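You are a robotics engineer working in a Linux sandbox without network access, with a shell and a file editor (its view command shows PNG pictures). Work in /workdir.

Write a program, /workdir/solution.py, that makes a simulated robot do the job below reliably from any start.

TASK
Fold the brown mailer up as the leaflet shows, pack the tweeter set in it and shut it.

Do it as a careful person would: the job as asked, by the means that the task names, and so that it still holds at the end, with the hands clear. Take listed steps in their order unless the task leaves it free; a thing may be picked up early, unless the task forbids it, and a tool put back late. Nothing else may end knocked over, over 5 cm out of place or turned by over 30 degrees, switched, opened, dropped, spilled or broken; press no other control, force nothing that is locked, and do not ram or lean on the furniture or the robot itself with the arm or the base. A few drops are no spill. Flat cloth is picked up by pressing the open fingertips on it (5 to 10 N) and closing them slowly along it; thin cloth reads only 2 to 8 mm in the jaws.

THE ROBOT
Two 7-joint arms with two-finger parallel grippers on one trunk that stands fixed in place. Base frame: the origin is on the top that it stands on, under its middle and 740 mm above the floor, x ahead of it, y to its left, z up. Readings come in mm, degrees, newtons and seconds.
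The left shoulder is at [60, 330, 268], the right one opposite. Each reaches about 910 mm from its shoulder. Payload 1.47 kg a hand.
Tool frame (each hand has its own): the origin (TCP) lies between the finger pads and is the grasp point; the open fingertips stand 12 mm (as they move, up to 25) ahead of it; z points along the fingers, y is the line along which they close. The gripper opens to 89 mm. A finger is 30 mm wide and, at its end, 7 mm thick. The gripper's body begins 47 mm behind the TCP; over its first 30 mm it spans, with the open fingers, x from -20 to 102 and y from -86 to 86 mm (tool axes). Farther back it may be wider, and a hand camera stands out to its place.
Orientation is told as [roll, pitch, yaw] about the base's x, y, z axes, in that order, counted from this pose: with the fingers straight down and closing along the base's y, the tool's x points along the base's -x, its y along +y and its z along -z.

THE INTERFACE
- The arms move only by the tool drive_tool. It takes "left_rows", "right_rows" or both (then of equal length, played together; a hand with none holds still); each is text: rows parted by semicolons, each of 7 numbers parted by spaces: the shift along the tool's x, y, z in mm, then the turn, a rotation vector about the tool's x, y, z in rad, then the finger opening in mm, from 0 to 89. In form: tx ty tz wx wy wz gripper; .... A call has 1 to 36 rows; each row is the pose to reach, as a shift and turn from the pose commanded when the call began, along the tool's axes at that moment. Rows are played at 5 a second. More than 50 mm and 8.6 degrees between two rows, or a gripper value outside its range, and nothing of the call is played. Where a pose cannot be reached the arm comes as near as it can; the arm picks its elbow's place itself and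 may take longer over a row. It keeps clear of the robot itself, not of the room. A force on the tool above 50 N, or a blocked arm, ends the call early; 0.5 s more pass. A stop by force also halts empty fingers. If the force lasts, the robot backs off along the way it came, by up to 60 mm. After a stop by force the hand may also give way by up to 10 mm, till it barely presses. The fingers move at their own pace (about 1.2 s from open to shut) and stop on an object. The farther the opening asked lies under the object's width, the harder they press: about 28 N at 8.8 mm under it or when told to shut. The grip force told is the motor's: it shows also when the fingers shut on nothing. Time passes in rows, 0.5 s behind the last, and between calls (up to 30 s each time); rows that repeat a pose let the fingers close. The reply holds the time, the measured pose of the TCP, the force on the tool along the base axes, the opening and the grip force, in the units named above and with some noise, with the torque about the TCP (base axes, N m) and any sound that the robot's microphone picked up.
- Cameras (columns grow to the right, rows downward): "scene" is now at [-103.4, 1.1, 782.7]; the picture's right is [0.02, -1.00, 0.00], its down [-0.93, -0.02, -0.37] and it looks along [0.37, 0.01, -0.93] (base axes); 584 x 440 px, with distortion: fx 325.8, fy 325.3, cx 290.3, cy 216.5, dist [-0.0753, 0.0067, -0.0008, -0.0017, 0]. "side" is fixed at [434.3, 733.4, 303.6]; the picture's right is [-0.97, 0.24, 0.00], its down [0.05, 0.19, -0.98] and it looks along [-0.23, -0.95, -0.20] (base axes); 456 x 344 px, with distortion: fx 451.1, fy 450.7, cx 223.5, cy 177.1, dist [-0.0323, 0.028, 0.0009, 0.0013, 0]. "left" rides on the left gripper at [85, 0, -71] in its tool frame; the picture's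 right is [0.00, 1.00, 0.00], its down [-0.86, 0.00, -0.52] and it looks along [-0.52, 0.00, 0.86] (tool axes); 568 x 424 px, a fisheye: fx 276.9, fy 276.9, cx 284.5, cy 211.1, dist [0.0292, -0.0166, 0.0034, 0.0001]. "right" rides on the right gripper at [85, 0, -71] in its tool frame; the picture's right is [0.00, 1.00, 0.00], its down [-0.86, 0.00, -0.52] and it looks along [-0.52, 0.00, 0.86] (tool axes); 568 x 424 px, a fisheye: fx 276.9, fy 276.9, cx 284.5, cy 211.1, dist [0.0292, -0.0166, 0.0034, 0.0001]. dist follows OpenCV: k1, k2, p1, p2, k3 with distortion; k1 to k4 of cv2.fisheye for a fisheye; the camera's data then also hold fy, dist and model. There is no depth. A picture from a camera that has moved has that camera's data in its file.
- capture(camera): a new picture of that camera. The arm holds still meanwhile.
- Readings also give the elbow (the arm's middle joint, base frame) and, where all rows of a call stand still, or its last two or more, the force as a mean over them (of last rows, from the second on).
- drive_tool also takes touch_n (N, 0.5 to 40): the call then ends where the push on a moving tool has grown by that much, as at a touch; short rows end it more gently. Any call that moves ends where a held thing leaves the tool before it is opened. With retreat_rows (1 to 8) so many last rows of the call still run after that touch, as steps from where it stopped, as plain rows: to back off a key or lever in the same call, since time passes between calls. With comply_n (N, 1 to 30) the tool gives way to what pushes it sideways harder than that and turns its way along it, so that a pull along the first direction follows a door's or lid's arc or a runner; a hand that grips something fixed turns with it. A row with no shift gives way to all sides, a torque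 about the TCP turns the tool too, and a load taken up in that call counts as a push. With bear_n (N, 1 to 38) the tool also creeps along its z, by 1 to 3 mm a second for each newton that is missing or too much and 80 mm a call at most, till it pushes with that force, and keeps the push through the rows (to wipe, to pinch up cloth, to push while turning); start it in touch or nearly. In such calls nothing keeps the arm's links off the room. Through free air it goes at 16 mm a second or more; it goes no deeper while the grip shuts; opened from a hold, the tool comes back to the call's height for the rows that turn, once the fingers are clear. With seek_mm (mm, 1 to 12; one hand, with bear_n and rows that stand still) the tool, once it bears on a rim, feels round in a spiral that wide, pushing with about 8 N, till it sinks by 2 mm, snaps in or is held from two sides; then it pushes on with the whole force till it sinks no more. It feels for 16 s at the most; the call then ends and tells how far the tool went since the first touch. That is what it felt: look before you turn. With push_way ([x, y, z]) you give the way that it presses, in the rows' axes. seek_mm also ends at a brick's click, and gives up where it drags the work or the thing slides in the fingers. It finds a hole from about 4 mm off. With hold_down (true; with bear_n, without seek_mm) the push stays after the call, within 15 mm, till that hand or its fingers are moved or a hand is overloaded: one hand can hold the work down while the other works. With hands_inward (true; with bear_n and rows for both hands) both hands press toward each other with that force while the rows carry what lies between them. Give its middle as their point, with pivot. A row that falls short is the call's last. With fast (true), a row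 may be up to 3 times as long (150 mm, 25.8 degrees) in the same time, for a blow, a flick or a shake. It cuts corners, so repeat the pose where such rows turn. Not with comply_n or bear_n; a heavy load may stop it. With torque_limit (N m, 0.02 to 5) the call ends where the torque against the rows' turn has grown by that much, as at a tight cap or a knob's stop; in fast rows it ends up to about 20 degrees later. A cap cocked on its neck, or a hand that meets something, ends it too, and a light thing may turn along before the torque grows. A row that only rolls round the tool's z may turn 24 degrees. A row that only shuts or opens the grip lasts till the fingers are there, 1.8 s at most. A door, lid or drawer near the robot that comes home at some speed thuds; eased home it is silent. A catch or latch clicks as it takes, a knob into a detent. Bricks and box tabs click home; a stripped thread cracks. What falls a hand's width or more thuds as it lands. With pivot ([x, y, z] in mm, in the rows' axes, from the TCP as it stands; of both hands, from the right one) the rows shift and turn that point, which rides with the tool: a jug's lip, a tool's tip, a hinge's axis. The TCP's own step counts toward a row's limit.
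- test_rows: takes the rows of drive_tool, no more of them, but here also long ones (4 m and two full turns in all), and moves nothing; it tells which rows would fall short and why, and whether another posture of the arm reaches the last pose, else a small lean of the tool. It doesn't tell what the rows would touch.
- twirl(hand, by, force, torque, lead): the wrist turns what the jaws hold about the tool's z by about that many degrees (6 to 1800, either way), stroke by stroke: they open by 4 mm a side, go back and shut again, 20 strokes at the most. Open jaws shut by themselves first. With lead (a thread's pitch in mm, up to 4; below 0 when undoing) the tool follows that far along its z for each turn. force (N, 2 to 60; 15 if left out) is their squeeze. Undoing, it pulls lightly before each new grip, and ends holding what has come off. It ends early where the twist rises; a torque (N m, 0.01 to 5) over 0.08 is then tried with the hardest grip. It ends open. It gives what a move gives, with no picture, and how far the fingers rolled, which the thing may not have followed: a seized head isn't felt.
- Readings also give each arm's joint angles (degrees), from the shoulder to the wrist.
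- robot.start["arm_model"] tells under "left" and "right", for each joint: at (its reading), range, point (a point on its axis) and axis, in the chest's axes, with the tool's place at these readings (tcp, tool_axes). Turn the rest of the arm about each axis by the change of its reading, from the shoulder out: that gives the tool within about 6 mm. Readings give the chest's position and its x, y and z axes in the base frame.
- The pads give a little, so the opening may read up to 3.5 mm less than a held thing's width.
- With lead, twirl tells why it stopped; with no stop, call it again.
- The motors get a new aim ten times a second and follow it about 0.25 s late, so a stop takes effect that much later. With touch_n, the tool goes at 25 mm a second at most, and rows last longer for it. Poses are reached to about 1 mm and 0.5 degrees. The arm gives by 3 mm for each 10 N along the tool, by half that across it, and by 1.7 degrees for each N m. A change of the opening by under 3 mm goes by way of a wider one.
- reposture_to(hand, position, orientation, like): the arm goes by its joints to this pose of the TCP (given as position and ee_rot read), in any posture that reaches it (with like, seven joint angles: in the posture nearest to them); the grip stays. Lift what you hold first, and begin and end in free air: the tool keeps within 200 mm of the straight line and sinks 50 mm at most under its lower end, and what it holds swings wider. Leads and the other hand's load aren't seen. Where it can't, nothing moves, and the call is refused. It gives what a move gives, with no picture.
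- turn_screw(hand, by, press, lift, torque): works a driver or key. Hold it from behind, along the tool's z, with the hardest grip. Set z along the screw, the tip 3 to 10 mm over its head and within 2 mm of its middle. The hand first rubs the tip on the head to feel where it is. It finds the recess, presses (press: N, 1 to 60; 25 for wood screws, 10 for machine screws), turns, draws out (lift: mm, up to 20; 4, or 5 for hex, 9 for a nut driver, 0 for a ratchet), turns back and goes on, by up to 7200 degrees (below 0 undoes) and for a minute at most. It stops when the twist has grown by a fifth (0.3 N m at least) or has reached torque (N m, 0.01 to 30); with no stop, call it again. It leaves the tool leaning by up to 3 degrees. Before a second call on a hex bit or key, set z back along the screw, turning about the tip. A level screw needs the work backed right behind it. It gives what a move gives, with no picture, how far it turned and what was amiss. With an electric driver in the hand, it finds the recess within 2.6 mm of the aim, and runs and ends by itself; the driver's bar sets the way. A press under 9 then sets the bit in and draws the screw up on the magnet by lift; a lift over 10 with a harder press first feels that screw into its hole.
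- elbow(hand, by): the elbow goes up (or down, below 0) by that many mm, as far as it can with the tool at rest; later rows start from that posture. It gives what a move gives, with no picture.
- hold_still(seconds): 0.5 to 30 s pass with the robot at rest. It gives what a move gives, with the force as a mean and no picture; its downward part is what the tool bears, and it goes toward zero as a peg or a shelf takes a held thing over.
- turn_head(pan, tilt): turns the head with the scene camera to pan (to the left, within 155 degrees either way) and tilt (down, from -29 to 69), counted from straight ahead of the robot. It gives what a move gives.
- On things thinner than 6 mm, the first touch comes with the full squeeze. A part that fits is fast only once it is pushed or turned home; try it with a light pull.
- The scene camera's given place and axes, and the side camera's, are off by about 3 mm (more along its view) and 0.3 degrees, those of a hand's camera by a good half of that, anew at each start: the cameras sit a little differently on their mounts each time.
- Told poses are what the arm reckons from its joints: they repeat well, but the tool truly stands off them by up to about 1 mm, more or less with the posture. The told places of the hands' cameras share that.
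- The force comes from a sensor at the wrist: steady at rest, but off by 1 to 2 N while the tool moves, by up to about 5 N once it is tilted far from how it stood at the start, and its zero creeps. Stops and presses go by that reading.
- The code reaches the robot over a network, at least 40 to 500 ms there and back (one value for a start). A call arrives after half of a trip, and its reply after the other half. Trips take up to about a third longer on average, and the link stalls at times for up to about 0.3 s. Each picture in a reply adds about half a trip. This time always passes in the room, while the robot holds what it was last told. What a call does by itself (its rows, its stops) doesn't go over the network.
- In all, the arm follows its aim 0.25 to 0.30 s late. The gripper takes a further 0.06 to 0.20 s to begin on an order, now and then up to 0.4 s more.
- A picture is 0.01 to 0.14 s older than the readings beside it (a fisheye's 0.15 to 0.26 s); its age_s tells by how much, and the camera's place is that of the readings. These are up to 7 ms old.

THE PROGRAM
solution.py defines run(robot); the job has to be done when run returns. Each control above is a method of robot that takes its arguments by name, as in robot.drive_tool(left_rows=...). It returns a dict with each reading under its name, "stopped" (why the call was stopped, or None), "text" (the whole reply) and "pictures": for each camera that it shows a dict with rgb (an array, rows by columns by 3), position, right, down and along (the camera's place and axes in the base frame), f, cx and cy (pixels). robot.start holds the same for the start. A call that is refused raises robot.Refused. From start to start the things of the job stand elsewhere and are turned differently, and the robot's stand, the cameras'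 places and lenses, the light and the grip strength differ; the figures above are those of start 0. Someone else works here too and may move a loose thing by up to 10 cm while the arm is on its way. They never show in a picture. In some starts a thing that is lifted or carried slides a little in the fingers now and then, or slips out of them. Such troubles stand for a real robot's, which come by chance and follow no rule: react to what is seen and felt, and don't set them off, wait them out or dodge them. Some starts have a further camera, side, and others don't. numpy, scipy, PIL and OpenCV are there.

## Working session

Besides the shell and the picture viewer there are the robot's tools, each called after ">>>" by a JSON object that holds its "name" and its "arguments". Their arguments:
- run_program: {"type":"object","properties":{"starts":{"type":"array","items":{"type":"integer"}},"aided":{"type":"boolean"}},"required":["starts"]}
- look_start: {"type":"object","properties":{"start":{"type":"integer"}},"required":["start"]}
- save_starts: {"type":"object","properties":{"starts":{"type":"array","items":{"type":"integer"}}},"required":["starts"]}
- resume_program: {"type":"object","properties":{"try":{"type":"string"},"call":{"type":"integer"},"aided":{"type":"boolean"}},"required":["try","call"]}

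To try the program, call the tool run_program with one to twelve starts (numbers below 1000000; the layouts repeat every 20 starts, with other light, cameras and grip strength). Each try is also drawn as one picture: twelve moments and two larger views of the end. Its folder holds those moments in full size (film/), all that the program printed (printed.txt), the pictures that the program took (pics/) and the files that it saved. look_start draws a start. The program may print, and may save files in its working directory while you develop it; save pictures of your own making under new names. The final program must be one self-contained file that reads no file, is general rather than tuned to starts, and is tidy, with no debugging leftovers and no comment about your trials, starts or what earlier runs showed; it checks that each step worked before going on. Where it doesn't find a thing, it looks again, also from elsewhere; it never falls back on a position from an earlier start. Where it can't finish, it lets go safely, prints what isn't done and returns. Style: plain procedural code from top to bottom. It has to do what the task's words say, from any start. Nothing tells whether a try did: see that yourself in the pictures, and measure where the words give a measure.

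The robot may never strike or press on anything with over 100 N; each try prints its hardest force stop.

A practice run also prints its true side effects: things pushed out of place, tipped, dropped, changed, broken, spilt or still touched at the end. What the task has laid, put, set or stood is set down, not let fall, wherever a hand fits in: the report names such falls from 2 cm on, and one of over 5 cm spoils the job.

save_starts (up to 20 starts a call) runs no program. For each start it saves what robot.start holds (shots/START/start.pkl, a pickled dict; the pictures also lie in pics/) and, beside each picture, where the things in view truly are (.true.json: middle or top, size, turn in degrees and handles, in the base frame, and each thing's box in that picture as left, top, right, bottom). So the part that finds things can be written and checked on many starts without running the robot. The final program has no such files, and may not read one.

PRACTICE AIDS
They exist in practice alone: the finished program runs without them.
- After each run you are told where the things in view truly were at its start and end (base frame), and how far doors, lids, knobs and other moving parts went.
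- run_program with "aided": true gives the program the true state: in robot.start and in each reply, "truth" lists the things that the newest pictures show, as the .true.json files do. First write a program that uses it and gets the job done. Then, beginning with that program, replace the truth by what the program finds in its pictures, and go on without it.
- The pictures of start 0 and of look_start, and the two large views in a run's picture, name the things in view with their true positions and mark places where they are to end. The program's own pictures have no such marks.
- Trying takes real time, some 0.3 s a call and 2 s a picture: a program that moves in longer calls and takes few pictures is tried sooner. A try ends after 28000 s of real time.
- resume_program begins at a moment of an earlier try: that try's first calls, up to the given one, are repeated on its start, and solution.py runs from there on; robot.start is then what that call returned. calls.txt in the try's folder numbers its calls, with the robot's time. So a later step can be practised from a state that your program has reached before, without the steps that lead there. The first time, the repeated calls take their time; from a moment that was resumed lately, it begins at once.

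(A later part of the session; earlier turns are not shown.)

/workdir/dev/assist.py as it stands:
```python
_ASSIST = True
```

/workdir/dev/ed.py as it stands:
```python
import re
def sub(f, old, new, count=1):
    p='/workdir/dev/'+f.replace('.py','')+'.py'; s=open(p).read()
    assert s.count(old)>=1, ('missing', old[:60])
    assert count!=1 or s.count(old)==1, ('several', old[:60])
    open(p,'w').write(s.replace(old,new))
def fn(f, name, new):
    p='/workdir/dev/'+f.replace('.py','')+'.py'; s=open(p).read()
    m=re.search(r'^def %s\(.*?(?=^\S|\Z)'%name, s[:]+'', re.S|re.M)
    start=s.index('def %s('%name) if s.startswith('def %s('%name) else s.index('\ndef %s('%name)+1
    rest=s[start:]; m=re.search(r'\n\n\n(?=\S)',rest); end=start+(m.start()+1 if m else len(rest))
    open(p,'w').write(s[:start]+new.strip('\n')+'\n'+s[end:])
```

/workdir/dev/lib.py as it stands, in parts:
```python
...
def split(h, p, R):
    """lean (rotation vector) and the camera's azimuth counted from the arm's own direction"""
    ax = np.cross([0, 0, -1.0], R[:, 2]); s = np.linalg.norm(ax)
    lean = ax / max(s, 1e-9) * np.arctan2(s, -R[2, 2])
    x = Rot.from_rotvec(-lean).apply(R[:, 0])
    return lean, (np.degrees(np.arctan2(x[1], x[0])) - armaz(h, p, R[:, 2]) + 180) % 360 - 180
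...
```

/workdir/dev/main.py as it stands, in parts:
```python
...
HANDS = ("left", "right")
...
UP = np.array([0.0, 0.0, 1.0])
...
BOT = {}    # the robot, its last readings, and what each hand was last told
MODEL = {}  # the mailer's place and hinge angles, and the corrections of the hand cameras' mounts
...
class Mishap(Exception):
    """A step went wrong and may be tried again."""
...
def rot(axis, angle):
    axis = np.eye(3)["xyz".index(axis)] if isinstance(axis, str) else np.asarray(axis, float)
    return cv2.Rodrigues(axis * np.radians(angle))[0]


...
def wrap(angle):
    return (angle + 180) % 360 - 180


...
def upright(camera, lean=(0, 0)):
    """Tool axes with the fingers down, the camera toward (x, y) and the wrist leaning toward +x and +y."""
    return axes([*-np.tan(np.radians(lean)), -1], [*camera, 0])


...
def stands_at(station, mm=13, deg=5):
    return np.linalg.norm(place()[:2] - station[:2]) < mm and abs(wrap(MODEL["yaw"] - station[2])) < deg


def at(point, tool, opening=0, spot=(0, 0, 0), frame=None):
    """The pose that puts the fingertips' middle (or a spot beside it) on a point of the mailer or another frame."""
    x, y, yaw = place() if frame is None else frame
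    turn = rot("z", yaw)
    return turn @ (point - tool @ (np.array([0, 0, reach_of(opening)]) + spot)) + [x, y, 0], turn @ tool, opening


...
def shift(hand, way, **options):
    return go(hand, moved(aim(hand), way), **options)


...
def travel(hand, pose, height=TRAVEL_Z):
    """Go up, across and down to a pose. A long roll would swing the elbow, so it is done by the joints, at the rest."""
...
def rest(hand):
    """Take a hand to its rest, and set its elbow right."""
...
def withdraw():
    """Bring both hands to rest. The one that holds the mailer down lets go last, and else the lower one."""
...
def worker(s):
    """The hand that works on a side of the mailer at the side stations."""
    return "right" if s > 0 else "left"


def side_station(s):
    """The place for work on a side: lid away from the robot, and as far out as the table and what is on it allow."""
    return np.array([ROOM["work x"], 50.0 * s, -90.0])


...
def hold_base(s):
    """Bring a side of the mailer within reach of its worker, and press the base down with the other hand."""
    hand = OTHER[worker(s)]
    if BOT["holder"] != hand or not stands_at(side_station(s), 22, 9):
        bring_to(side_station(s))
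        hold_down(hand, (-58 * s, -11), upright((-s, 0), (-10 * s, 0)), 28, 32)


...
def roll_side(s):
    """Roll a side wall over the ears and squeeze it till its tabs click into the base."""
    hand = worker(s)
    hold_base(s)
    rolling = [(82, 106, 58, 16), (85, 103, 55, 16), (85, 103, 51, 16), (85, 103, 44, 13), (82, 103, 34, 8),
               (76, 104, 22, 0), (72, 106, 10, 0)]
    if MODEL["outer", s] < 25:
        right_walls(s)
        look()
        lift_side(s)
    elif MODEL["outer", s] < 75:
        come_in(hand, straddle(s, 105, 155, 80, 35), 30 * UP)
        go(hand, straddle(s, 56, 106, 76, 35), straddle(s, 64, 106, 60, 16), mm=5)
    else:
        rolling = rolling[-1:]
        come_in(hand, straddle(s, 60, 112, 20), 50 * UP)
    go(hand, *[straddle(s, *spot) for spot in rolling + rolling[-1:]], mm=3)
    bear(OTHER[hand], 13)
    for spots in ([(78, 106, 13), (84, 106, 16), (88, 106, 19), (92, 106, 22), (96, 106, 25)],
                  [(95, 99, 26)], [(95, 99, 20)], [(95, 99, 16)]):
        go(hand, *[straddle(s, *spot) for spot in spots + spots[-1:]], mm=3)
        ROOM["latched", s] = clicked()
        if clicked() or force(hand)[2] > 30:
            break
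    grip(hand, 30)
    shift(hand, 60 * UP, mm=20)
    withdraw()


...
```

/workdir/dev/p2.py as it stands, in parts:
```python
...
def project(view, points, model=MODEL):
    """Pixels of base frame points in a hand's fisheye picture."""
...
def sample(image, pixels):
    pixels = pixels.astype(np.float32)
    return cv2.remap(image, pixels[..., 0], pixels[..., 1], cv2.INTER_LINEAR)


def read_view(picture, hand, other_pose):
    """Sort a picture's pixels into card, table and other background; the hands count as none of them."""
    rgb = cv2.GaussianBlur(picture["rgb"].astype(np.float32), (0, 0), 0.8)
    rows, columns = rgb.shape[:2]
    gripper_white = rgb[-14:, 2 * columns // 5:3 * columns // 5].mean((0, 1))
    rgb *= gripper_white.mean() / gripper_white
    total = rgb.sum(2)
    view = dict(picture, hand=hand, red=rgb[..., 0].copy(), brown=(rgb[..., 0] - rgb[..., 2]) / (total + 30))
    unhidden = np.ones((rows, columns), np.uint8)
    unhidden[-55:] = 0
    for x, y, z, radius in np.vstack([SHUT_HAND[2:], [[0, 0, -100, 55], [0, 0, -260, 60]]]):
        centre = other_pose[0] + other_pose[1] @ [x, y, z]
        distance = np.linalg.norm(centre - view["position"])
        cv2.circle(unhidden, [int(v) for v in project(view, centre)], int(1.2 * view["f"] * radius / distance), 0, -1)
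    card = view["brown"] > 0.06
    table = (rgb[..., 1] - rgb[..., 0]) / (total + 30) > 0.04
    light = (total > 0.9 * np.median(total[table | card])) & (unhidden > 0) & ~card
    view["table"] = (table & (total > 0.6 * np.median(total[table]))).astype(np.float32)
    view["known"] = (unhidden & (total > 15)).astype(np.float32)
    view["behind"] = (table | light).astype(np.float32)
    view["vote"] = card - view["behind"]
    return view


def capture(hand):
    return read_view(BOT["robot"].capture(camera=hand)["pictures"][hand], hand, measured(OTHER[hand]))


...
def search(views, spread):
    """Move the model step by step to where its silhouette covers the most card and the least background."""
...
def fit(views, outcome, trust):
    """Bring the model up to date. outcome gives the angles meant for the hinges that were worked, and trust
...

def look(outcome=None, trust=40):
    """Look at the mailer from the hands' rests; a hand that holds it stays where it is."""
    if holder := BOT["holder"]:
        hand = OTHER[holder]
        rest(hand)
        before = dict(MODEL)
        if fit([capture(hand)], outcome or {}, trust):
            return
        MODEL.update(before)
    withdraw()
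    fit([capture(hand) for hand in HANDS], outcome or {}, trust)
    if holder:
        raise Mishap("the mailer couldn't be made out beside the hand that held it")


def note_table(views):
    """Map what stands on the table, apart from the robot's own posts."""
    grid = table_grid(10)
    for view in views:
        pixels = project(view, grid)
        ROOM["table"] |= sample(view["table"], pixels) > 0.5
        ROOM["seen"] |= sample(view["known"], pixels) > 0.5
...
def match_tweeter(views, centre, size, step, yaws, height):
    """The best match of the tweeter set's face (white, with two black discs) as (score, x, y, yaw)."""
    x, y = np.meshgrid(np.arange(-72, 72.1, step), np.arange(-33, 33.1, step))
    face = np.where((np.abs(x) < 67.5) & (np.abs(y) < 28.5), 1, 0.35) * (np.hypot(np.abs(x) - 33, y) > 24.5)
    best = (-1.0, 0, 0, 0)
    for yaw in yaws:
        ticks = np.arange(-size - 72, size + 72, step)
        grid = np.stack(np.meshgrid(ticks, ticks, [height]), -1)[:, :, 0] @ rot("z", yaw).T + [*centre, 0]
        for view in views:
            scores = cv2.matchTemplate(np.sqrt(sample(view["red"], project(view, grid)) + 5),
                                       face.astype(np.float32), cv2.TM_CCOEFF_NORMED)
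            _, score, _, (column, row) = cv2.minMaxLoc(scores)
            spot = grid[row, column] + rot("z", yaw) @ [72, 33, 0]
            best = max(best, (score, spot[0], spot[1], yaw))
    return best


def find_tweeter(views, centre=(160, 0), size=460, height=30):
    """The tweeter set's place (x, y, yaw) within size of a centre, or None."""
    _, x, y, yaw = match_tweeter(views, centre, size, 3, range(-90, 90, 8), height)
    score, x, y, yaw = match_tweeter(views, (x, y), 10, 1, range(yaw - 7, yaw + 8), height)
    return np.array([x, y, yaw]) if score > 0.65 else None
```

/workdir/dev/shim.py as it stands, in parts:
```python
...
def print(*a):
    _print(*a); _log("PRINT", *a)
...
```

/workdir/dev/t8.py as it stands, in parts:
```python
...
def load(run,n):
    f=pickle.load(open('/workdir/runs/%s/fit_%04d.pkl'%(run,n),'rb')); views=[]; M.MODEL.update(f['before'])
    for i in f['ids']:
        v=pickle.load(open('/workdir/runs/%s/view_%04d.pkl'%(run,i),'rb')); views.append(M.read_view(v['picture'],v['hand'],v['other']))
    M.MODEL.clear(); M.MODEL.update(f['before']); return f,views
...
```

View /workdir/v.png

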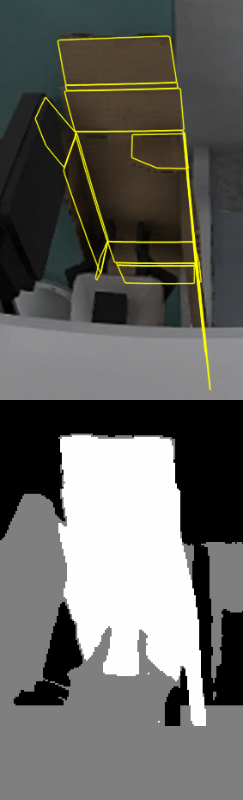

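```bash
cd /workdir; grep -h " tweeter \[" runs/05*/log.txt runs/06*/log.txt | sed 's/.*tweeter \[\([0-9.-]*\), \([0-9.-]*\)\].*s \(.*\)/\2 \3/' | sort -n | head -24 | cut -c1-90; grep -h " tweeter \[" runs/05*/log.txt runs/06*/log.txt | wc -l
```

```text
0.34 None 
0.39 None 
0.43 None 
0.46 None 
0.59 None 
0.59 None 
0.66 [263.1 -50.9 -90. ] err [ 0.1 -0.9  0. ]
0.68 [223.3 -49.5 -91. ] err [-1.7 -2.5  0. ]
0.71 [265.3 -47.2 -90. ] err [-1.7 -0.2  0. ]
0.72 [185.4 314.8 -46. ] err [-0.6 -1.2  0. ]
0.72 [186.1 314.2 -46. ] err [ 0.1 -1.8  0. ]
0.72 [186.1 314.2 -46. ] err [ 0.1 -1.8  0. ]
0.72 [186.1 314.2 -46. ] err [ 0.1 -1.8  0. ]
0.73 [240.  343.1   1. ] err [ 1.  -1.9  1. ]
0.73 [240. 343.   0.] err [ 1. -2.  0.]
0.73 [241.  342.9   0. ] err [ 1.  -2.1  0. ]
0.73 [266.1 -49.7 -91. ] err [-0.9  2.3  1. ]
0.74 [224.1 346.    0. ] err [-1.9  0.   0. ]
0.74 [224.1 346.    0. ] err [-1.9  1.   0. ]
0.74 [225.  344.9   0. ] err [-2.  -0.1  0. ]
0.74 [226. 345.   1.] err [ 0. -1.  1.]
0.75 [ 44.7 195.  -50. ] err [-1.3  0.   0. ]
0.75 [243.1 346.9  -4. ] err [3.1 0.9 0. ]
0.77 [ 98.  210.9 -47. ] err [-1.  -0.1  0. ]
86
```

```bash
cd /workdir; grep " tweeter \[" runs/05*/log.txt runs/06*/log.txt | grep "None\|0\.6[68]\]" | cut -c1-140; cat > dev/t16.py <<'E'
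import sys,glob,re; sys.path.insert(0,'/workdir/dev')
from t8 import *
ims=[]
for a in sys.argv[1:]:
    run,n=a.split(':'); d=pickle.load(open('runs/%s/view_%04d.pkl'%(run,int(n)),'rb')); M.MODEL.update(d['model']); v=M.read_view(d['picture'],d['hand'],d['other']); t=d['tweeter']
    ticks=np.arange(-110,110,0.8); g=np.stack(np.meshgrid(ticks,ticks[50:-50],[t['centre'][2]+11]),-1)[:,:,0]@M.rot('z',t['yaw']).T+[*t['centre'][:2],0]
    im=M.sample(np.ascontiguousarray(v['rgb'][...,::-1]),M.project(v,g)); ims.append(im)
while len(ims)%4: ims.append(0*im)
cv2.imwrite('v.png',np.vstack([np.hstack(ims[i:i+4]) for i in range(0,len(ims),4)]))
E
python3 dev/t16.py $(grep " tweeter \[" runs/06*/log.txt | grep "0\.59\]\|0\.6[68]\]\|0\.7[1345]\]\|0\.8[0-2]\]" | sed 's#runs/\(.*\)/log.txt:.\([0-9]*\) .*#\1:\2#' | head -16)
```

```text
runs/052_start19/log.txt:#33 62 tweeter [0.32, 0.34] 0.1s None 
runs/052_start19/log.txt:#33 62 tweeter [0.42, 0.43] 0.5s None 
runs/052_start19/log.txt:#60 112 tweeter [0.33, 0.39] 0.1s None 
runs/052_start19/log.txt:#60 112 tweeter [0.44, 0.46] 0.5s None 
runs/052_start19/log.txt:#83 155 tweeter [0.58, 0.59] 0.1s None 
runs/052_start19/log.txt:#83 155 tweeter [0.57, 0.59] 0.5s None 
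runs/060_start5/log.txt:#582 1428 tweeter [0.62, 0.66] 0.1s [263.1 -50.9 -90. ] err [ 0.1 -0.9  0. ]
runs/062_start19/log.txt:#588 1341 tweeter [0.65, 0.68] 0.1s [223.3 -49.5 -91. ] err [-1.7 -2.5  0. ]
```

View /workdir/v.png

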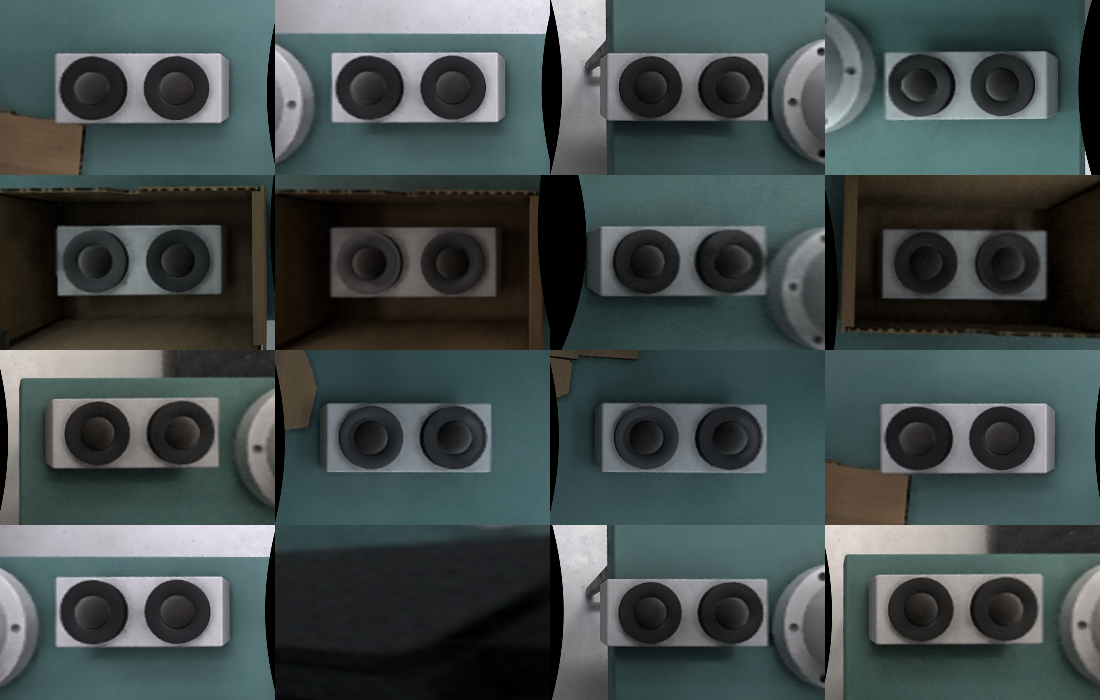

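```bash
cd /workdir; cat > dev/t17.py <<'E'
import sys,glob,re; sys.path.insert(0,'/workdir/dev')
from t8 import *
from multiprocessing import Pool
jobs=[]
for f in sorted(glob.glob('runs/06[0-2]*/log.txt')):
    for l in open(f):
        if ' tweeter [' in l: jobs.append((f.split('/')[1],int(l.split()[0][1:])))
VAR=[('red',67.5,28.5,24.5,.35,0),('min',67.5,28.5,24.5,.35,0),('min',66,27.5,25.5,.2,0),('min',66,27.5,25.5,.2,.15),('min',66,27.5,25.5,.1,.1),('min',67,27.5,25,.2,.1)]
def one(job):
    run,n=job; d=pickle.load(open('runs/%s/view_%04d.pkl'%(run,n),'rb')); M.MODEL.update(d['model']); v=M.read_view(d['picture'],d['hand'],d['other']); t=d['tweeter']
    if n<15: return None
    rgb=cv2.GaussianBlur(v['rgb'].astype(np.float32),(0,0),.8); w=rgb[-14:,227:340].mean((0,1)); rgb*=w.mean()/w
    out=[]
    for ch,a,b,r,sur,dome in VAR:
        img=rgb[...,0].copy() if ch=='red' else rgb.min(2); res=[]
        for step,size,yaws,c in ((1,10,t['yaw']+np.arange(-1,2),t['centre'][:2]),(3,460,range(-90,90,8),(160,0))):
            x,y=np.meshgrid(np.arange(-72,72.1,step),np.arange(-33,33.1,step)); R=np.hypot(abs(x)-33,y)
            face=np.where(R<12,dome,np.where((abs(x)<a)&(abs(y)<b),1,sur)*(R>r)).astype(np.float32); best=-1
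            for yaw in yaws:
                ticks=np.arange(-size-72,size+72,step); g=np.stack(np.meshgrid(ticks,ticks,[t['centre'][2]+11]),-1)[:,:,0]@M.rot('z',yaw).T+[*c,0]
                s=cv2.matchTemplate(np.sqrt(M.sample(img,M.project(v,g))+5),face,cv2.TM_CCOEFF_NORMED)
                if step==3:
                    cen=g[:s.shape[0],:s.shape[1]]+M.rot('z',yaw)@[72,33,0]; s[np.hypot(cen[...,0]-t['centre'][0],cen[...,1]-t['centre'][1])<90]=-1
                best=max(best,s.max())
            res.append(best)
        out.append(res)
    return out
R=np.array([r for r in Pool(2).map(one,jobs) if r]); np.set_printoptions(precision=2)
for i,v in enumerate(VAR): print(v,'true',np.sort(R[:,i,0])[:7],'false',np.sort(R[:,i,1])[-5:])
E
OMP_NUM_THREADS=1 python3 dev/t17.py
```

```text
('red', 67.5, 28.5, 24.5, 0.35, 0) true [0.66 0.68 0.71 0.73 0.74 0.74 0.74] false [0.43 0.44 0.44 0.46 0.49]
('min', 67.5, 28.5, 24.5, 0.35, 0) true [0.61 0.63 0.66 0.69 0.73 0.74 0.74] false [0.43 0.44 0.44 0.46 0.46]
('min', 66, 27.5, 25.5, 0.2, 0) true [0.7  0.75 0.76 0.76 0.76 0.78 0.78] false [0.42 0.43 0.43 0.44 0.45]
('min', 66, 27.5, 25.5, 0.2, 0.15) true [0.69 0.74 0.74 0.75 0.76 0.76 0.77] false [0.41 0.42 0.42 0.43 0.43]
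('min', 66, 27.5, 25.5, 0.1, 0.1) true [0.71 0.72 0.74 0.75 0.76 0.76 0.76] false [0.41 0.41 0.42 0.43 0.43]
('min', 67, 27.5, 25, 0.2, 0.1) true [0.7  0.73 0.74 0.75 0.76 0.76 0.76] false [0.4  0.4  0.41 0.41 0.42]
```

```bash
cd /workdir; python3 - <<'E'
import sys; sys.path.insert(0,'/workdir/dev')
from ed import *
sub('p2','red=rgb[..., 0].copy()','white=rgb.min(2)')
sub('p2','view["red"]','view["white"]')
sub('p2','(np.abs(x) < 67.5) & (np.abs(y) < 28.5), 1, 0.35) * (np.hypot(np.abs(x) - 33, y) > 24.5)','(np.abs(x) < 66) & (np.abs(y) < 27.5), 1, 0.2) * (np.hypot(np.abs(x) - 33, y) > 25.5)')
sub('p2','score > 0.65','score > 0.6')
sub('shim','("red",','("white",')
fn('p2','look','''
def look(outcome=None, trust=40):
    """Look at the mailer from the hands' rests, and after work on one of its sides also from the front.
    A hand that holds it stays where it is."""
    holder, worked, views = BOT["holder"], next(iter(outcome or {}), None), []
    if not holder:
        withdraw()
    if isinstance(worked, tuple):
        s = worked[1]
        travel(worker(s), at([170 * s, -15, 250], upright((0, -1)), 89, frame=side_station(s)))
        views.append(capture(worker(s)))
    for hand in HANDS:
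        if hand != holder:
            rest(hand)
    before = dict(MODEL)
    if not fit(views + [capture(hand) for hand in HANDS if hand != holder], outcome or {}, trust) and holder:
        MODEL.update(before)
        withdraw()
        look(outcome, trust)
        raise Mishap("the mailer couldn't be made out beside the hand that held it")
''')
sub('p4','''    shift(hand, 60 * UP, mm=20)
    withdraw()
''','''    shift(hand, 60 * UP, mm=20)
''')
sub('p4','''if BOT["holder"] != hand or not stands_at(side_station(s), 22, 9):''','''if BOT["holder"] != hand or BOT["hold"] < 20 or not stands_at(side_station(s), 22, 9):''')
E
dev/mk dev/assist.py; cat > dev/t18.py <<'E'
import sys,glob; sys.path.insert(0,'/workdir/dev')
from t8 import *
for r in sorted(glob.glob('runs/06[0-2]*')):
    D=[pickle.load(open(f,'rb')) for f in sorted(glob.glob(r+'/view_*.pkl'))[:4]]; M.MODEL.update(D[0]['model'])
    V=[M.read_view(d['picture'],d['hand'],d['other']) for d in D]; t=D[-1]['tweeter']
    _,x,y,yaw=M.match_tweeter(V,(160,0),460,3,range(-90,90,8),30); s=M.match_tweeter(V,(x,y),10,1,range(yaw-7,yaw+8),30)
    print(r[5:],round(s[0],2),np.array(s[1:3])-t['centre'][:2],round(M.wrap(2*(s[3]-t['yaw']))/2),end='; ')
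E
python3 dev/t18.py
```

```text
060_start10 0.81 [-0.3 -1.8] 0; 060_start16 0.81 [3.4 3.7] 0; 060_start19 0.81 [3.2 2.8] -1; 060_start3 0.8 [4.6 0.7] 0; 060_start5 0.8 [3.8 4.6] 0; 060_start7 0.87 [ 3.1 -0.3] 0; 061_start0 0.86 [-1.3  2.7] 0; 061_start10 0.81 [-0.1 -0.9] 0; 061_start15 0.82 [-1.7  1. ] 0; 061_start16 0.81 [3.4 3.7] 0; 061_start19 0.81 [3.2 2.8] -1; 061_start8 0.87 [0.4 2.5] 0; 062_start10 0.81 [-0.1 -0.9] 0; 062_start15 0.82 [-1.5  2. ] 0; 062_start16 0.81 [3.4 3.7] 0; 062_start19 0.81 [3.2 2.8] -1; 
```

```bash
cd /workdir; dev/mk
```

```text
(no output)
```

>>> {"name": "run_program", "arguments": {"starts": [15,16,10,3], "aided": true}}

```text
start 15: the program ran to its end; ended at 1801 s after 759 calls; force stops 1, the hardest at 50 N; side effects: none; picture: runs/066_start15/film.png
truly, at the start (base frame, mm): brown mailer middle [35.0, 170.0, 2.0], turned -91.0 degrees; tweeter set middle [220.0, -44.0, 19.0], turned -104.0 degrees; brown mailer inside top [39.0, 170.0, 3.0], turned -91.0 degrees; leaflet middle [458.0, 246.0, 133.0], turned -80.0 degrees; brown mailer tuck flap middle [277.0, 166.0, 2.0], turned to -0.0 degrees (shut 90.0, open 0.0); brown mailer right lid wing middle [199.0, 61.0, 2.0], turned to 0.0 degrees (shut 90.0, open 0.0); tape dispenser middle [440.0, 680.0, 36.0], turned -75.0 degrees; brown mailer lid middle [199.0, 167.0, 2.0], turned to -0.0 degrees (shut 90.0, open 0.0); brown mailer right back ear middle [114.0, 49.0, 2.0], turned to 0.0 degrees (shut 90.0, open 0.0); duct tape middle [440.0, -270.0, 24.0], turned -90.0 degrees; brown mailer left lid wing middle [202.0, 274.0, 2.0], turned to 0.0 degrees (shut 90.0, open 0.0); brown mailer back wall middle [118.0, 169.0, 2.0], turned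 to -0.0 degrees (shut 90.0, open 0.0)
truly, at the end (base frame, mm): brown mailer middle [235.0, -69.0, 2.0], turned -116.0 degrees; tweeter set middle [232.0, -69.0, 22.0], turned -117.0 degrees; brown mailer inside top [238.0, -71.0, 3.0], turned -116.0 degrees; leaflet middle [461.0, 248.0, 133.0], turned -79.0 degrees; brown mailer right wall top middle [193.0, -154.0, 55.0], turned to 80.4 degrees (shut 90.0, open 0.0); brown mailer right back ear middle [222.0, -168.0, 27.0], turned to 89.5 degrees (shut 90.0, open 0.0); duct tape middle [449.0, -280.0, 24.0], turned -89.0 degrees; brown mailer right lid wing middle [199.0, -146.0, 33.0], turned to 94.5 degrees (shut 90.0, open 0.0); brown mailer right outer wall middle [191.0, -157.0, 28.0], turned to 89.5 degrees (shut 90.0, open 0.0); brown mailer right inner wall middle [194.0, -151.0, 30.0], turned to 98.8 degrees (shut 90.0, open 0.0); brown mailer back wall middle [286.0, -94.0, 28.0], turned to 88.6 degrees (shut 90.0, open 0.0); brown mailer lid middle [237.0, -70.0, 52.0], turned to 93.8 degrees (shut 90.0, open 0.0); brown mailer left wall top middle [277.0, 17.0, 55.0], turned to 80.2 degrees (shut 90.0, open 0.0); brown mailer left front ear middle [248.0, 31.0, 27.0], turned to 89.5 degrees (shut 90.0, open 0.0); brown mailer tuck flap middle [187.0, -45.0, 27.0], turned to 85.4 degrees (shut 90.0, open 0.0); brown mailer left outer wall middle [278.0, 20.0, 28.0], turned to 89.5 degrees (shut 90.0, open 0.0)
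truly, parts that move: brown mailer tuck flap turns from 90 (shut) to 0 (open) degrees: -0 at the start, -26.3 to 118.3 on the way, 85.4 at the end; brown mailer right lid wing turns from 90 (shut) to 0 (open) degrees: 0 at the start, -9.1 to 161.2 on the way, 94.5 at the end; brown mailer lid turns from 90 (shut) to 0 (open) degrees: -0 at the start, -51 to 93.8 on the way, 93.8 at the end; brown mailer right back ear turns from 90 (shut) to 0 (open) degrees: 0 at the start, -48.4 to 156.9 on the way, 89.5 at the end; brown mailer left lid wing turns from 90 (shut) to 0 (open) degrees: 0 at the start, 0 to 163.2 on the way, 95.7 at the end; brown mailer back wall turns from 90 (shut) to 0 (open) degrees: -0 at the start, -0.1 to 153.2 on the way, 88.6 at the end; brown mailer left back ear turns from 90 (shut) to 0 (open) degrees: 0 at the start, -48.4 to 155.9 on the way, 89.5 at the end; brown mailer left outer wall turns from 90 (shut) to 0 (open) degrees: -0 at the start, -0 to 90.5 on the way, 89.5 at the end
setting the back wall upright: the left hand met something on its way in; trying again
The tweeter set is packed and the mailer is shut.

start 16: the program ran to its end; ended at 1576 s after 736 calls; force stops 0; side effects: none; picture: runs/066_start16/film.png
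truly, at the start (base frame, mm): brown mailer middle [87.0, 169.0, 2.0], turned -88.0 degrees; tweeter set middle [215.0, -81.0, 19.0], turned -6.0 degrees; brown mailer inside top [91.0, 169.0, 3.0], turned -88.0 degrees; leaflet middle [468.0, 142.0, 133.0], turned -94.0 degrees; brown mailer right lid wing middle [257.0, 69.0, 2.0], turned to 0.0 degrees (shut 90.0, open 0.0); brown mailer tuck flap middle [329.0, 178.0, 2.0], turned to -0.0 degrees (shut 90.0, open 0.0); brown mailer lid middle [251.0, 175.0, 2.0], turned to -0.0 degrees (shut 90.0, open 0.0); brown mailer left lid wing middle [248.0, 281.0, 2.0], turned to 0.0 degrees (shut 90.0, open 0.0); tape dispenser middle [440.0, 680.0, 36.0], turned -75.0 degrees; brown mailer right back ear middle [173.0, 52.0, 2.0], turned to 0.0 degrees (shut 90.0, open 0.0); brown mailer left back ear middle [164.0, 292.0, 2.0], turned to 0.0 degrees (shut 90.0, open 0.0); brown mailer back wall middle [170.0, 172.0, 2.0], turned to -0.0 degrees (shut 90.0, open 0.0); brown mailer left inner wall middle [80.0, 353.0, 2.0], turned to 0.0 degrees (shut 90.0, open 0.0); brown mailer right outer wall middle [92.0, 44.0, 2.0], turned to -0.0 degrees (shut 90.0, open 0.0); brown mailer right wall top middle [93.0, 14.0, 2.0], turned to 0.0 degrees (shut 90.0, open 0.0); brown mailer left wall top middle [81.0, 324.0, 2.0], turned to 0.0 degrees (shut 90.0, open 0.0)
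truly, at the end (base frame, mm): brown mailer middle [235.0, -70.0, 2.0], turned -116.0 degrees; tweeter set middle [232.0, -69.0, 22.0], turned 64.0 degrees; brown mailer inside top [239.0, -72.0, 3.0], turned -116.0 degrees; brown mailer right wall top middle [193.0, -156.0, 55.0], turned to 80.5 degrees (shut 90.0, open 0.0); brown mailer right back ear middle [222.0, -170.0, 28.0], turned to 89.5 degrees (shut 90.0, open 0.0); leaflet middle [470.0, 142.0, 133.0], turned -93.0 degrees; duct tape middle [449.0, -276.0, 24.0], turned -89.0 degrees; brown mailer right lid wing middle [200.0, -149.0, 33.0], turned to 91.9 degrees (shut 90.0, open 0.0); brown mailer right outer wall middle [191.0, -159.0, 28.0], turned to 89.5 degrees (shut 90.0, open 0.0); brown mailer right inner wall middle [195.0, -152.0, 30.0], turned to 98.6 degrees (shut 90.0, open 0.0); brown mailer back wall middle [287.0, -96.0, 28.0], turned to 87.2 degrees (shut 90.0, open 0.0); brown mailer lid middle [239.0, -72.0, 53.0], turned to 94.8 degrees (shut 90.0, open 0.0); brown mailer left wall top middle [278.0, 15.0, 55.0], turned to 80.9 degrees (shut 90.0, open 0.0); brown mailer tuck flap middle [189.0, -47.0, 28.0], turned to 84.3 degrees (shut 90.0, open 0.0); brown mailer left front ear middle [249.0, 29.0, 27.0], turned to 89.5 degrees (shut 90.0, open 0.0); brown mailer front wall middle [185.0, -45.0, 28.0], turned to 90.1 degrees (shut 90.0, open 0.0)
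truly, parts that move: brown mailer right lid wing turns from 90 (shut) to 0 (open) degrees: 0 at the start, -10 to 157.4 on the way, 91.9 at the end; brown mailer tuck flap turns from 90 (shut) to 0 (open) degrees: -0 at the start, -26 to 117.2 on the way, 84.3 at the end; brown mailer lid turns from 90 (shut) to 0 (open) degrees: -0 at the start, -50.9 to 94.8 on the way, 94.8 at the end; brown mailer left lid wing turns from 90 (shut) to 0 (open) degrees: 0 at the start, 0 to 159.8 on the way, 93.4 at the end; brown mailer right back ear turns from 90 (shut) to 0 (open) degrees: 0 at the start, -46.1 to 149.6 on the way, 89.5 at the end; brown mailer left back ear turns from 90 (shut) to 0 (open) degrees: 0 at the start, -46.1 to 155.5 on the way, 89.5 at the end; brown mailer back wall turns from 90 (shut) to 0 (open) degrees: -0 at the start, -0 to 152.7 on the way, 87.2 at the end; brown mailer left inner wall turns from 90 (shut) to 0 (open) degrees: 0 at the start, -0.7 to 109.9 on the way, 98.2 at the end
folding a back ear in: the hold on the mailer failed; trying again
The tweeter set is packed and the mailer is shut.

start 10: the program ran to its end; ended at 1427 s after 643 calls; force stops 1, the hardest at 50 N; side effects: none; picture: runs/066_start10/film.png
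truly, at the start (base frame, mm): brown mailer middle [244.0, -150.0, 2.0], turned 95.0 degrees; tweeter set middle [102.0, 132.0, 19.0], turned 167.0 degrees; brown mailer inside top [240.0, -151.0, 3.0], turned 95.0 degrees; brown mailer left inner wall middle [261.0, -334.0, 2.0], turned to 0.0 degrees (shut 90.0, open 0.0); brown mailer left front ear middle [337.0, -262.0, 2.0], turned to -0.0 degrees (shut 90.0, open 0.0); brown mailer right front ear middle [315.0, -24.0, 2.0], turned to -0.0 degrees (shut 90.0, open 0.0); brown mailer left wall top middle [258.0, -305.0, 2.0], turned to 0.0 degrees (shut 90.0, open 0.0); brown mailer left outer wall middle [256.0, -275.0, 2.0], turned to -0.0 degrees (shut 90.0, open 0.0); brown mailer front wall middle [327.0, -143.0, 2.0], turned to -0.0 degrees (shut 90.0, open 0.0); brown mailer right outer wall middle [233.0, -26.0, 2.0], turned to -0.0 degrees (shut 90.0, open 0.0); brown mailer right wall top middle [230.0, 4.0, 2.0], turned to 0.0 degrees (shut 90.0, open 0.0); brown mailer right inner wall middle [227.0, 33.0, 2.0], turned to 0.0 degrees (shut 90.0, open 0.0); brown mailer left back ear middle [174.0, -277.0, 2.0], turned to 0.0 degrees (shut 90.0, open 0.0); brown mailer right back ear middle [152.0, -39.0, 2.0], turned to 0.0 degrees (shut 90.0, open 0.0)
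truly, at the end (base frame, mm): brown mailer middle [275.0, -48.0, 2.0], turned -91.0 degrees; tweeter set middle [270.0, -47.0, 22.0], turned 89.0 degrees; brown mailer inside top [279.0, -48.0, 3.0], turned -91.0 degrees; brown mailer right wall top middle [273.0, -143.0, 55.0], turned to 80.3 degrees (shut 90.0, open 0.0); brown mailer right outer wall middle [273.0, -146.0, 28.0], turned to 89.5 degrees (shut 90.0, open 0.0); brown mailer right back ear middle [306.0, -143.0, 28.0], turned to 89.5 degrees (shut 90.0, open 0.0); brown mailer right lid wing middle [276.0, -133.0, 33.0], turned to 94.2 degrees (shut 90.0, open 0.0); brown mailer right inner wall middle [273.0, -139.0, 30.0], turned to 98.8 degrees (shut 90.0, open 0.0); brown mailer right front ear middle [241.0, -142.0, 27.0], turned to 89.5 degrees (shut 90.0, open 0.0); brown mailer left wall top middle [276.0, 48.0, 55.0], turned to 80.1 degrees (shut 90.0, open 0.0); brown mailer lid middle [278.0, -48.0, 52.0], turned to 94.6 degrees (shut 90.0, open 0.0); brown mailer left outer wall middle [276.0, 51.0, 28.0], turned to 89.5 degrees (shut 90.0, open 0.0); brown mailer left back ear middle [309.0, 47.0, 28.0], turned to 89.5 degrees (shut 90.0, open 0.0); brown mailer back wall middle [332.0, -48.0, 28.0], turned to 87.7 degrees (shut 90.0, open 0.0); brown mailer left inner wall middle [276.0, 44.0, 30.0], turned to 99.0 degrees (shut 90.0, open 0.0); brown mailer left lid wing middle [279.0, 37.0, 33.0], turned to 96.9 degrees (shut 90.0, open 0.0)
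truly, parts that move: brown mailer left inner wall turns from 90 (shut) to 0 (open) degrees: 0 at the start, -0.5 to 109 on the way, 99 at the end; brown mailer left front ear turns from 90 (shut) to 0 (open) degrees: -0 at the start, -53.4 to 150.9 on the way, 89.5 at the end; brown mailer right front ear turns from 90 (shut) to 0 (open) degrees: -0 at the start, -53.4 to 149.3 on the way, 89.5 at the end; brown mailer left wall top turns from 90 (shut) to 0 (open) degrees: 0 at the start, -0.6 to 98.1 on the way, 80.1 at the end; brown mailer left outer wall turns from 90 (shut) to 0 (open) degrees: -0 at the start, -0.1 to 90.5 on the way, 89.5 at the end; brown mailer front wall turns from 90 (shut) to 0 (open) degrees: -0 at the start, -0 to 153.1 on the way, 90.2 at the end; brown mailer right outer wall turns from 90 (shut) to 0 (open) degrees: -0 at the start, -0.1 to 90.5 on the way, 89.5 at the end; brown mailer right wall top turns from 90 (shut) to 0 (open) degrees: 0 at the start, 0 to 98.3 on the way, 80.3 at the end
The tweeter set is packed and the mailer is shut.

start 3: the program ran to its end; ended at 1508 s after 689 calls; force stops 1, the hardest at 50 N; side effects: none; picture: runs/066_start3/film.png
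truly, at the start (base frame, mm): brown mailer middle [140.0, -47.0, 2.0], turned 106.0 degrees; tweeter set middle [186.0, 316.0, 19.0], turned -46.0 degrees; brown mailer inside top [136.0, -48.0, 3.0], turned 106.0 degrees; brown mailer left front ear middle [252.0, -139.0, 2.0], turned to -0.0 degrees (shut 90.0, open 0.0); brown mailer left inner wall middle [191.0, -223.0, 2.0], turned to 0.0 degrees (shut 90.0, open 0.0); brown mailer left wall top middle [183.0, -195.0, 2.0], turned to 0.0 degrees (shut 90.0, open 0.0); brown mailer left outer wall middle [175.0, -167.0, 2.0], turned to -0.0 degrees (shut 90.0, open 0.0); brown mailer right front ear middle [185.0, 91.0, 2.0], turned to -0.0 degrees (shut 90.0, open 0.0)
truly, at the end (base frame, mm): brown mailer middle [273.0, -45.0, 2.0], turned -90.0 degrees; tweeter set middle [269.0, -42.0, 22.0], turned -90.0 degrees; brown mailer inside top [277.0, -45.0, 3.0], turned -90.0 degrees; brown mailer right wall top middle [272.0, -140.0, 55.0], turned to 80.1 degrees (shut 90.0, open 0.0); brown mailer right outer wall middle [272.0, -143.0, 28.0], turned to 89.5 degrees (shut 90.0, open 0.0); brown mailer right back ear middle [304.0, -140.0, 28.0], turned to 89.5 degrees (shut 90.0, open 0.0); brown mailer right lid wing middle [275.0, -131.0, 33.0], turned to 93.5 degrees (shut 90.0, open 0.0); brown mailer right inner wall middle [272.0, -136.0, 30.0], turned to 99.0 degrees (shut 90.0, open 0.0); brown mailer right front ear middle [240.0, -140.0, 27.0], turned to 89.5 degrees (shut 90.0, open 0.0); brown mailer left wall top middle [273.0, 50.0, 55.0], turned to 80.1 degrees (shut 90.0, open 0.0); brown mailer lid middle [276.0, -45.0, 52.0], turned to 94.6 degrees (shut 90.0, open 0.0); brown mailer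 left outer wall middle [273.0, 54.0, 28.0], turned to 89.5 degrees (shut 90.0, open 0.0); brown mailer left back ear middle [306.0, 50.0, 28.0], turned to 89.5 degrees (shut 90.0, open 0.0); brown mailer left inner wall middle [273.0, 47.0, 30.0], turned to 99.0 degrees (shut 90.0, open 0.0); brown mailer left lid wing middle [276.0, 41.0, 33.0], turned to 93.6 degrees (shut 90.0, open 0.0); brown mailer back wall middle [330.0, -45.0, 28.0], turned to 87.8 degrees (shut 90.0, open 0.0)
truly, parts that move: brown mailer left front ear turns from 90 (shut) to 0 (open) degrees: -0 at the start, -51.8 to 155 on the way, 89.5 at the end; brown mailer left inner wall turns from 90 (shut) to 0 (open) degrees: 0 at the start, -0.3 to 110.3 on the way, 99 at the end; brown mailer left wall top turns from 90 (shut) to 0 (open) degrees: 0 at the start, -0.6 to 98.3 on the way, 80.1 at the end; brown mailer left outer wall turns from 90 (shut) to 0 (open) degrees: -0 at the start, -0 to 90.5 on the way, 89.5 at the end; brown mailer right front ear turns from 90 (shut) to 0 (open) degrees: -0 at the start, -51.8 to 151.3 on the way, 89.5 at the end; brown mailer left back ear turns from 90 (shut) to 0 (open) degrees: 0 at the start, -27.8 to 150.4 on the way, 89.5 at the end; brown mailer front wall turns from 90 (shut) to 0 (open) degrees: 0 at the start, 0 to 152.7 on the way, 90.3 at the end; brown mailer left lid wing turns from 90 (shut) to 0 (open) degrees: 0 at the start, 0 to 160 on the way, 93.6 at the end
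The tweeter set is packed and the mailer is shut.
```

```bash
cd /workdir; for r in 066_start15 066_start16 066_start10 066_start3; do echo "-- $r"; grep "PRINT\|work x" runs/$r/log.txt | cut -c1-200; grep "limit\|out of reach\|REFUSED" runs/$r/trace.txt | cut -c1-330; done; cp dev/main.py dev/good_066.py
```

```text
-- 066_start15
#142 308 work x 230 ahead 380 far edge 600
#276 610 PRINT setting the back wall upright: the left hand met something on its way in; trying again
#759 1800 PRINT The tweeter set is packed and the mailer is shut.
#50 105.8 slide_blank<set_out L[-99.6 59.4 7.2] F[0.4 -0.6 1.6] g0 q[-3 1 52 154 22 42 92] R[55.7 -3.4 6.5] F[-0.5 0.5 2.6] g0 q[-12 -10 78 158 46 44 88] STOP stopped in row 11 (left hand): the force on the tool passed its limit at 50 N (the readings are | M=137,-11,-93
-- 066_start16
#124 248 work x 230 ahead 370 far edge 600
#289 598 PRINT folding a back ear in: the hold on the mailer failed; trying again
#736 1575 PRINT The tweeter set is packed and the mailer is shut.
-- 066_start10
#124 251 work x 270 ahead 999 far edge 330
#643 1426 PRINT The tweeter set is packed and the mailer is shut.
#55 109.3 slide_blank<set_out L[58.6 81.2 7.7] F[-0.9 -0.8 2.5] g2 q[17 30 45 125 -3 45 123] R[-61.4 -30.7 7. ] F[-0.8 0.4 4.4] g0 q[-3 -11 24 165 16 47 69] STOP stopped in row 20 (left hand): the force on the tool passed its limit at 50 N (the readings are | M=254,-170,39
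#281 582.7 lift_elbow<fly L[-155.7 104.7 57.6] F[-1.7 -1.5 2.3] g0 !left hand out of reach, approached as far as the arm can: row 1 |
#282 583.7 lift_elbow<fly L[-155.7 104.7 57.6] F[-1.4 -1.4 2.4] g0 !left hand out of reach, approached as far as the arm can: row 1 |
#283 584.7 lift_elbow<fly L[-155.7 104.7 57.6] F[-1.8 -1.6 2.4] g0 !left hand out of reach, approached as far as the arm can: row 1 |
#284 585.7 lift_elbow<fly L[-155.7 104.7 57.6] F[-1.7 -1.7 2.6] g0 !left hand out of reach, approached as far as the arm can: row 1 |
-- 066_start3
#125 250 work x 270 ahead 999 far edge 330
#689 1508 PRINT The tweeter set is packed and the mailer is shut.
#54 108.2 slide_blank<set_out L[131.6 -11.2 7.3] F[0.5 -1. 3.9] g0 q[14 29 44 126 -2 46 119] R[-25.8 -10. 6.6] F[-1.6 -0.4 1.8] g0 q[4 -19 35 171 31 48 72] STOP stopped in row 24 (left hand): the force on the tool passed its limit at 50 N (the readings are | M=202,-138,35
```

```bash
cd /workdir; for r in 066_start15 066_start16 066_start10 066_start3; do echo "-- $r"; grep " fit" runs/$r/log.txt | sed 's/model \[[^]]*\]//' | awk '{print}' | python3 -c "
import sys,re
for l in sys.stdin:
    e=[float(x) for x in re.search(r'err \[(.*?)\]',l).group(1).split()]; q=re.search(r'q \[(.*?)\]',l).group(1)
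    bad=[m for m in re.findall(r'(\w+)=(-?\d+)/(-?\d+)',l) if abs(int(m[1])-int(m[2]))>7]
    if bad or max(abs(e[0]),abs(e[1]))>3 or abs(e[2])>1.3 or ',' in q or float(q)<0.8: print(*l.split()[:3:2],q,e,*['%s=%s/%s'%b for b in bad])
"; done
```

```text
-- 066_start15
#298 fitL 0.94 [-1.6, -1.1, -0.4] FW=97/89
#318 fitLR 0.97 [-2.9, -0.8, -0.5] FW=97/89
#342 fitR 0.96 [2.9, -2.2, -1.7] lbe=-14/-23
#359 fitRR 0.85 [-1.0, -1.4, -0.4] rbe=83/93 lbe=-14/-23
#373 fitRR 0.87 [-1.2, -1.7, -0.4] rbe=83/93 lbe=-14/-23
#402 fitL 0.93 [0.8, -1.0, 0.6] rbe=83/93
#420 fitLL 0.91 [-1.0, 0.1, -0.0] rbe=83/93
#434 fitLL 0.92 [-0.6, 0.5, 0.1] rbe=83/93
#445 fitL 1.0 [-0.5, 0.5, 0.5] rbe=83/93
#482 fitLL 0.93 [-1.5, -1.1, 0.7] rbe=83/93 lt=88/78
#499 fitL 0.92 [-1.4, -0.9, 0.7] rbe=83/93 lt=88/78
#516 fitLL 0.91 [-1.8, 0.6, 0.4] rbe=83/93
#544 fitR 0.98 [-1.4, -1.8, 0.0] rbe=83/92
#555 fitR 0.91 [-4.4, -1.5, 1.7] rbe=82/92
#592 fitRR 0.88 [-0.5, -0.7, -0.4] rt=89/77
#610 fitR 0.93 [0.0, -1.4, -0.9] rt=89/78
#628 fitRR 0.92 [-0.7, -1.7, -0.6] rt=90/80
-- 066_start16
#226 fitLR 0.95 [-0.6, -0.1, -0.2] FW=98/90
#246 fitL 0.91 [0.9, -0.3, -0.5] FW=98/90
#264 fitLR 0.95 [-0.8, -0.2, -0.3] FW=98/90
#289 fitR 0.84 [7.4, -1.1, -2.8] FW=92/82 lbe=-8/-21
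#456 fitLL 0.89 [-0.5, 0.4, -0.0] lt=87/78
#471 fitL 0.92 [-1.1, -0.5, -0.2] lt=88/78
#585 fitR 0.9 [1.4, -1.1, -1.5]
#603 fitRR 0.9 [0.3, -0.1, 0.1] rt=89/80
-- 066_start10
#229 fitLR 0.97 [-0.7, 0.1, -0.0] BW=52/60 LID=13/1
#422 fitRR 0.91 [0.6, 0.2, -0.6] rt=87/78
#436 fitR 1.0 [1.2, 0.2, -1.1] rbe=82/90 rt=88/78
#453 fitRR 0.92 [-0.4, -0.4, -0.1] rbe=82/90 rt=90/80
-- 066_start3
#201 fitLR 0.98 [-1.5, 0.5, 0.0] TF=50/59
#209 fitL 0.99 [-1.2, 1.0, 0.3] TF=50/59
#307 fitLL 0.97 [-1.0, 0.4, 0.4] lfe=11/91
#352 fitR 0.93 [3.2, -0.2, -1.0]
#433 fitRR 0.93 [-0.4, 0.5, -0.4] rt=89/77
#448 fitR 0.99 [1.2, 0.7, -1.2] rt=89/78
#466 fitRR 0.92 [-0.6, -0.0, -0.7] rt=90/80
#543 fitLL 0.94 [-1.3, 1.2, 0.1] lt=89/78
#558 fitL 0.99 [-3.1, 1.6, 0.1] lt=90/78
#576 fitLL 0.94 [-1.9, 1.6, -0.0] lt=90/80
```

```bash
cd /workdir; dev/tr 066_start15 262 300 210; python3 dev/t8.py 066_start3 307
```

```text
#262 574.5 release<withdraw R[34.4 -53.1 249.7] F[0.3 -0.1 0.2] g30 |
#263 578.4 fly<travel R[124.9 -111.7 267.4] F[0.1 -0.2 0.5] g89 |
#264 583.2 fly<travel R[169.8 -0.1 58.6] F[0.4 0. 0.5] g70 |
#265 585.9 come_in<hold_down R[169.9 0.2 13.5] F[0.4 -0.3 0.6] g70 q[-2 5 22 148 7 36 29] |
#266 588.0 hold_down<press_back R[170.1 0.4 6. ] F[0.1 -0.4 1.4] g70 TOUCH |
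#267 590.0 bear<hold_down R[169.9 0.4 5.4] F[-2.7 -0.9 8.6] g71 |
#268 591.9 bear<hold_down R[170.1 0.7 4.8] F[-3.7 -1.9 17. ] g72 |
#269 593.7 bear<hold_down R[170.1 0.3 4.2] F[-3.1 -2.2 24.8] g74 |
#270 595.6 bear<hold_down R[170.1 -0. 4.2] F[-2. -1.8 25.8] g74 |
#271 597.4 bear<hold_down R[170. -0.2 4.1] F[-0.1 -1.7 25.5] g74 |
#272 capture<look |
#273 603.7 reposture<travel L[-30.8 444.8 267.8] F[0.5 0.4 -0.1] g88 q[-4 -49 10 147 7 82 -147] |
#274 605.8 fly<travel L[-0.1 303.2 251.4] F[0.8 0.1 0. ] g0 |
#275 608.1 fly<travel L[29.9 163.5 203.1] F[0.6 0.4 -0.1] g0 |
#276 610.4 come_in<press_back L[30. 163. 180.9] F[0.6 0.2 -0.1] g0 q[15 -26 39 143 20 50 -155] TOUCH | BW=51
#277 611.9 release<withdraw L[25.9 165.7 205.7] F[0.4 0.3 -0.2] g0 |
#278 613.4 release<withdraw L[26.1 165.6 248.3] F[0.6 0.1 -0.2] g0 |
#279 615.5 fly<travel L[-2.7 305.1 252.3] F[0.6 0.3 -0.2] g0 |
#280 617.7 fly<travel L[-31. 444.4 256. ] F[0.6 0.4 0. ] g0 |
#281 623.1 reposture<travel L[-31. 444.5 255.3] F[0.6 0.1 0. ] g0 q[-29 -55 25 146 20 86 76] |
#282 624.7 fly<travel L[-30. 444.9 262.1] F[0.6 0.3 0. ] g70 |
#283 626.8 release<withdraw R[165.5 -3.8 7.5] F[0.3 -0.3 0.4] g70 q[-2 6 22 148 6 34 30] STOP stopped in row 6 (right hand): the held thing left the tool; the commanded pose is now the meas | M=211,-146,-15
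#284 628.1 release<withdraw R[167.1 -3.3 16.8] F[0.5 -0.3 0.5] g70 |
#285 629.5 release<withdraw R[171.5 -3.3 41.8] F[0.4 -0.3 0.2] g70 |
#286 631.8 release<withdraw R[171.4 -3.1 253.5] F[0.3 -0.4 0.5] g70 |
#287 635.6 fly<travel R[123.2 -114.8 268.3] F[0.1 -0.5 0.4] g89 |
#288 capture<look |
#289 capture<look |
#290 642.3 fly<travel R[169.8 1. 59.1] F[0.4 -0.4 0.5] g70 |
#291 645.2 come_in<hold_down R[170.2 -0.1 13.5] F[0.3 -0.4 0.4] g70 q[1 5 20 148 7 35 30] |
#292 647.3 hold_down<press_back R[170.3 -0.3 5.8] F[0.5 -0.3 1. ] g70 TOUCH | M=212,-146,-15
#293 649.2 bear<hold_down R[170.2 -0.2 5.2] F[-1.8 -1.4 7.2] g70 |
#294 651.0 bear<hold_down R[170.2 0. 4.9] F[-3.3 -2.1 16.6] g72 |
#295 652.9 bear<hold_down R[170.2 -0.1 4.5] F[-4.9 -2.6 24.9] g73 |
#296 654.8 bear<hold_down R[170.2 -0.5 4.5] F[-1.6 -1.7 25.4] g74 |
#297 656.6 bear<hold_down R[170.2 -0.9 4.4] F[0.5 -1. 24.4] g74 |
#298 capture<look |
#299 662.8 reposture<travel L[-29.7 445.2 267.8] F[0.5 0.2 -0.3] g89 q[-12 -50 14 147 11 83 -153] |
#300 664.8 fly<travel L[0.3 324.4 251.6] F[0.5 0.4 -0.2] g0 |
{('front ear', -1): 85}
45819 [271.  -51.6 -90.8] {('front ear', -1): 85}
45819 [271.  -51.6 -90.8] {('front ear', -1): 40}
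46059 [269.9 -51.6 -91.5] {('front ear', -1): 13}
45779 [270.9 -51.6 -91.5] {('front ear', -1): 1}
True [270.  -51.6 -91.6] {('front ear', -1): (11, 91.3), ('back ear', -1): (84, 89.0)}
```

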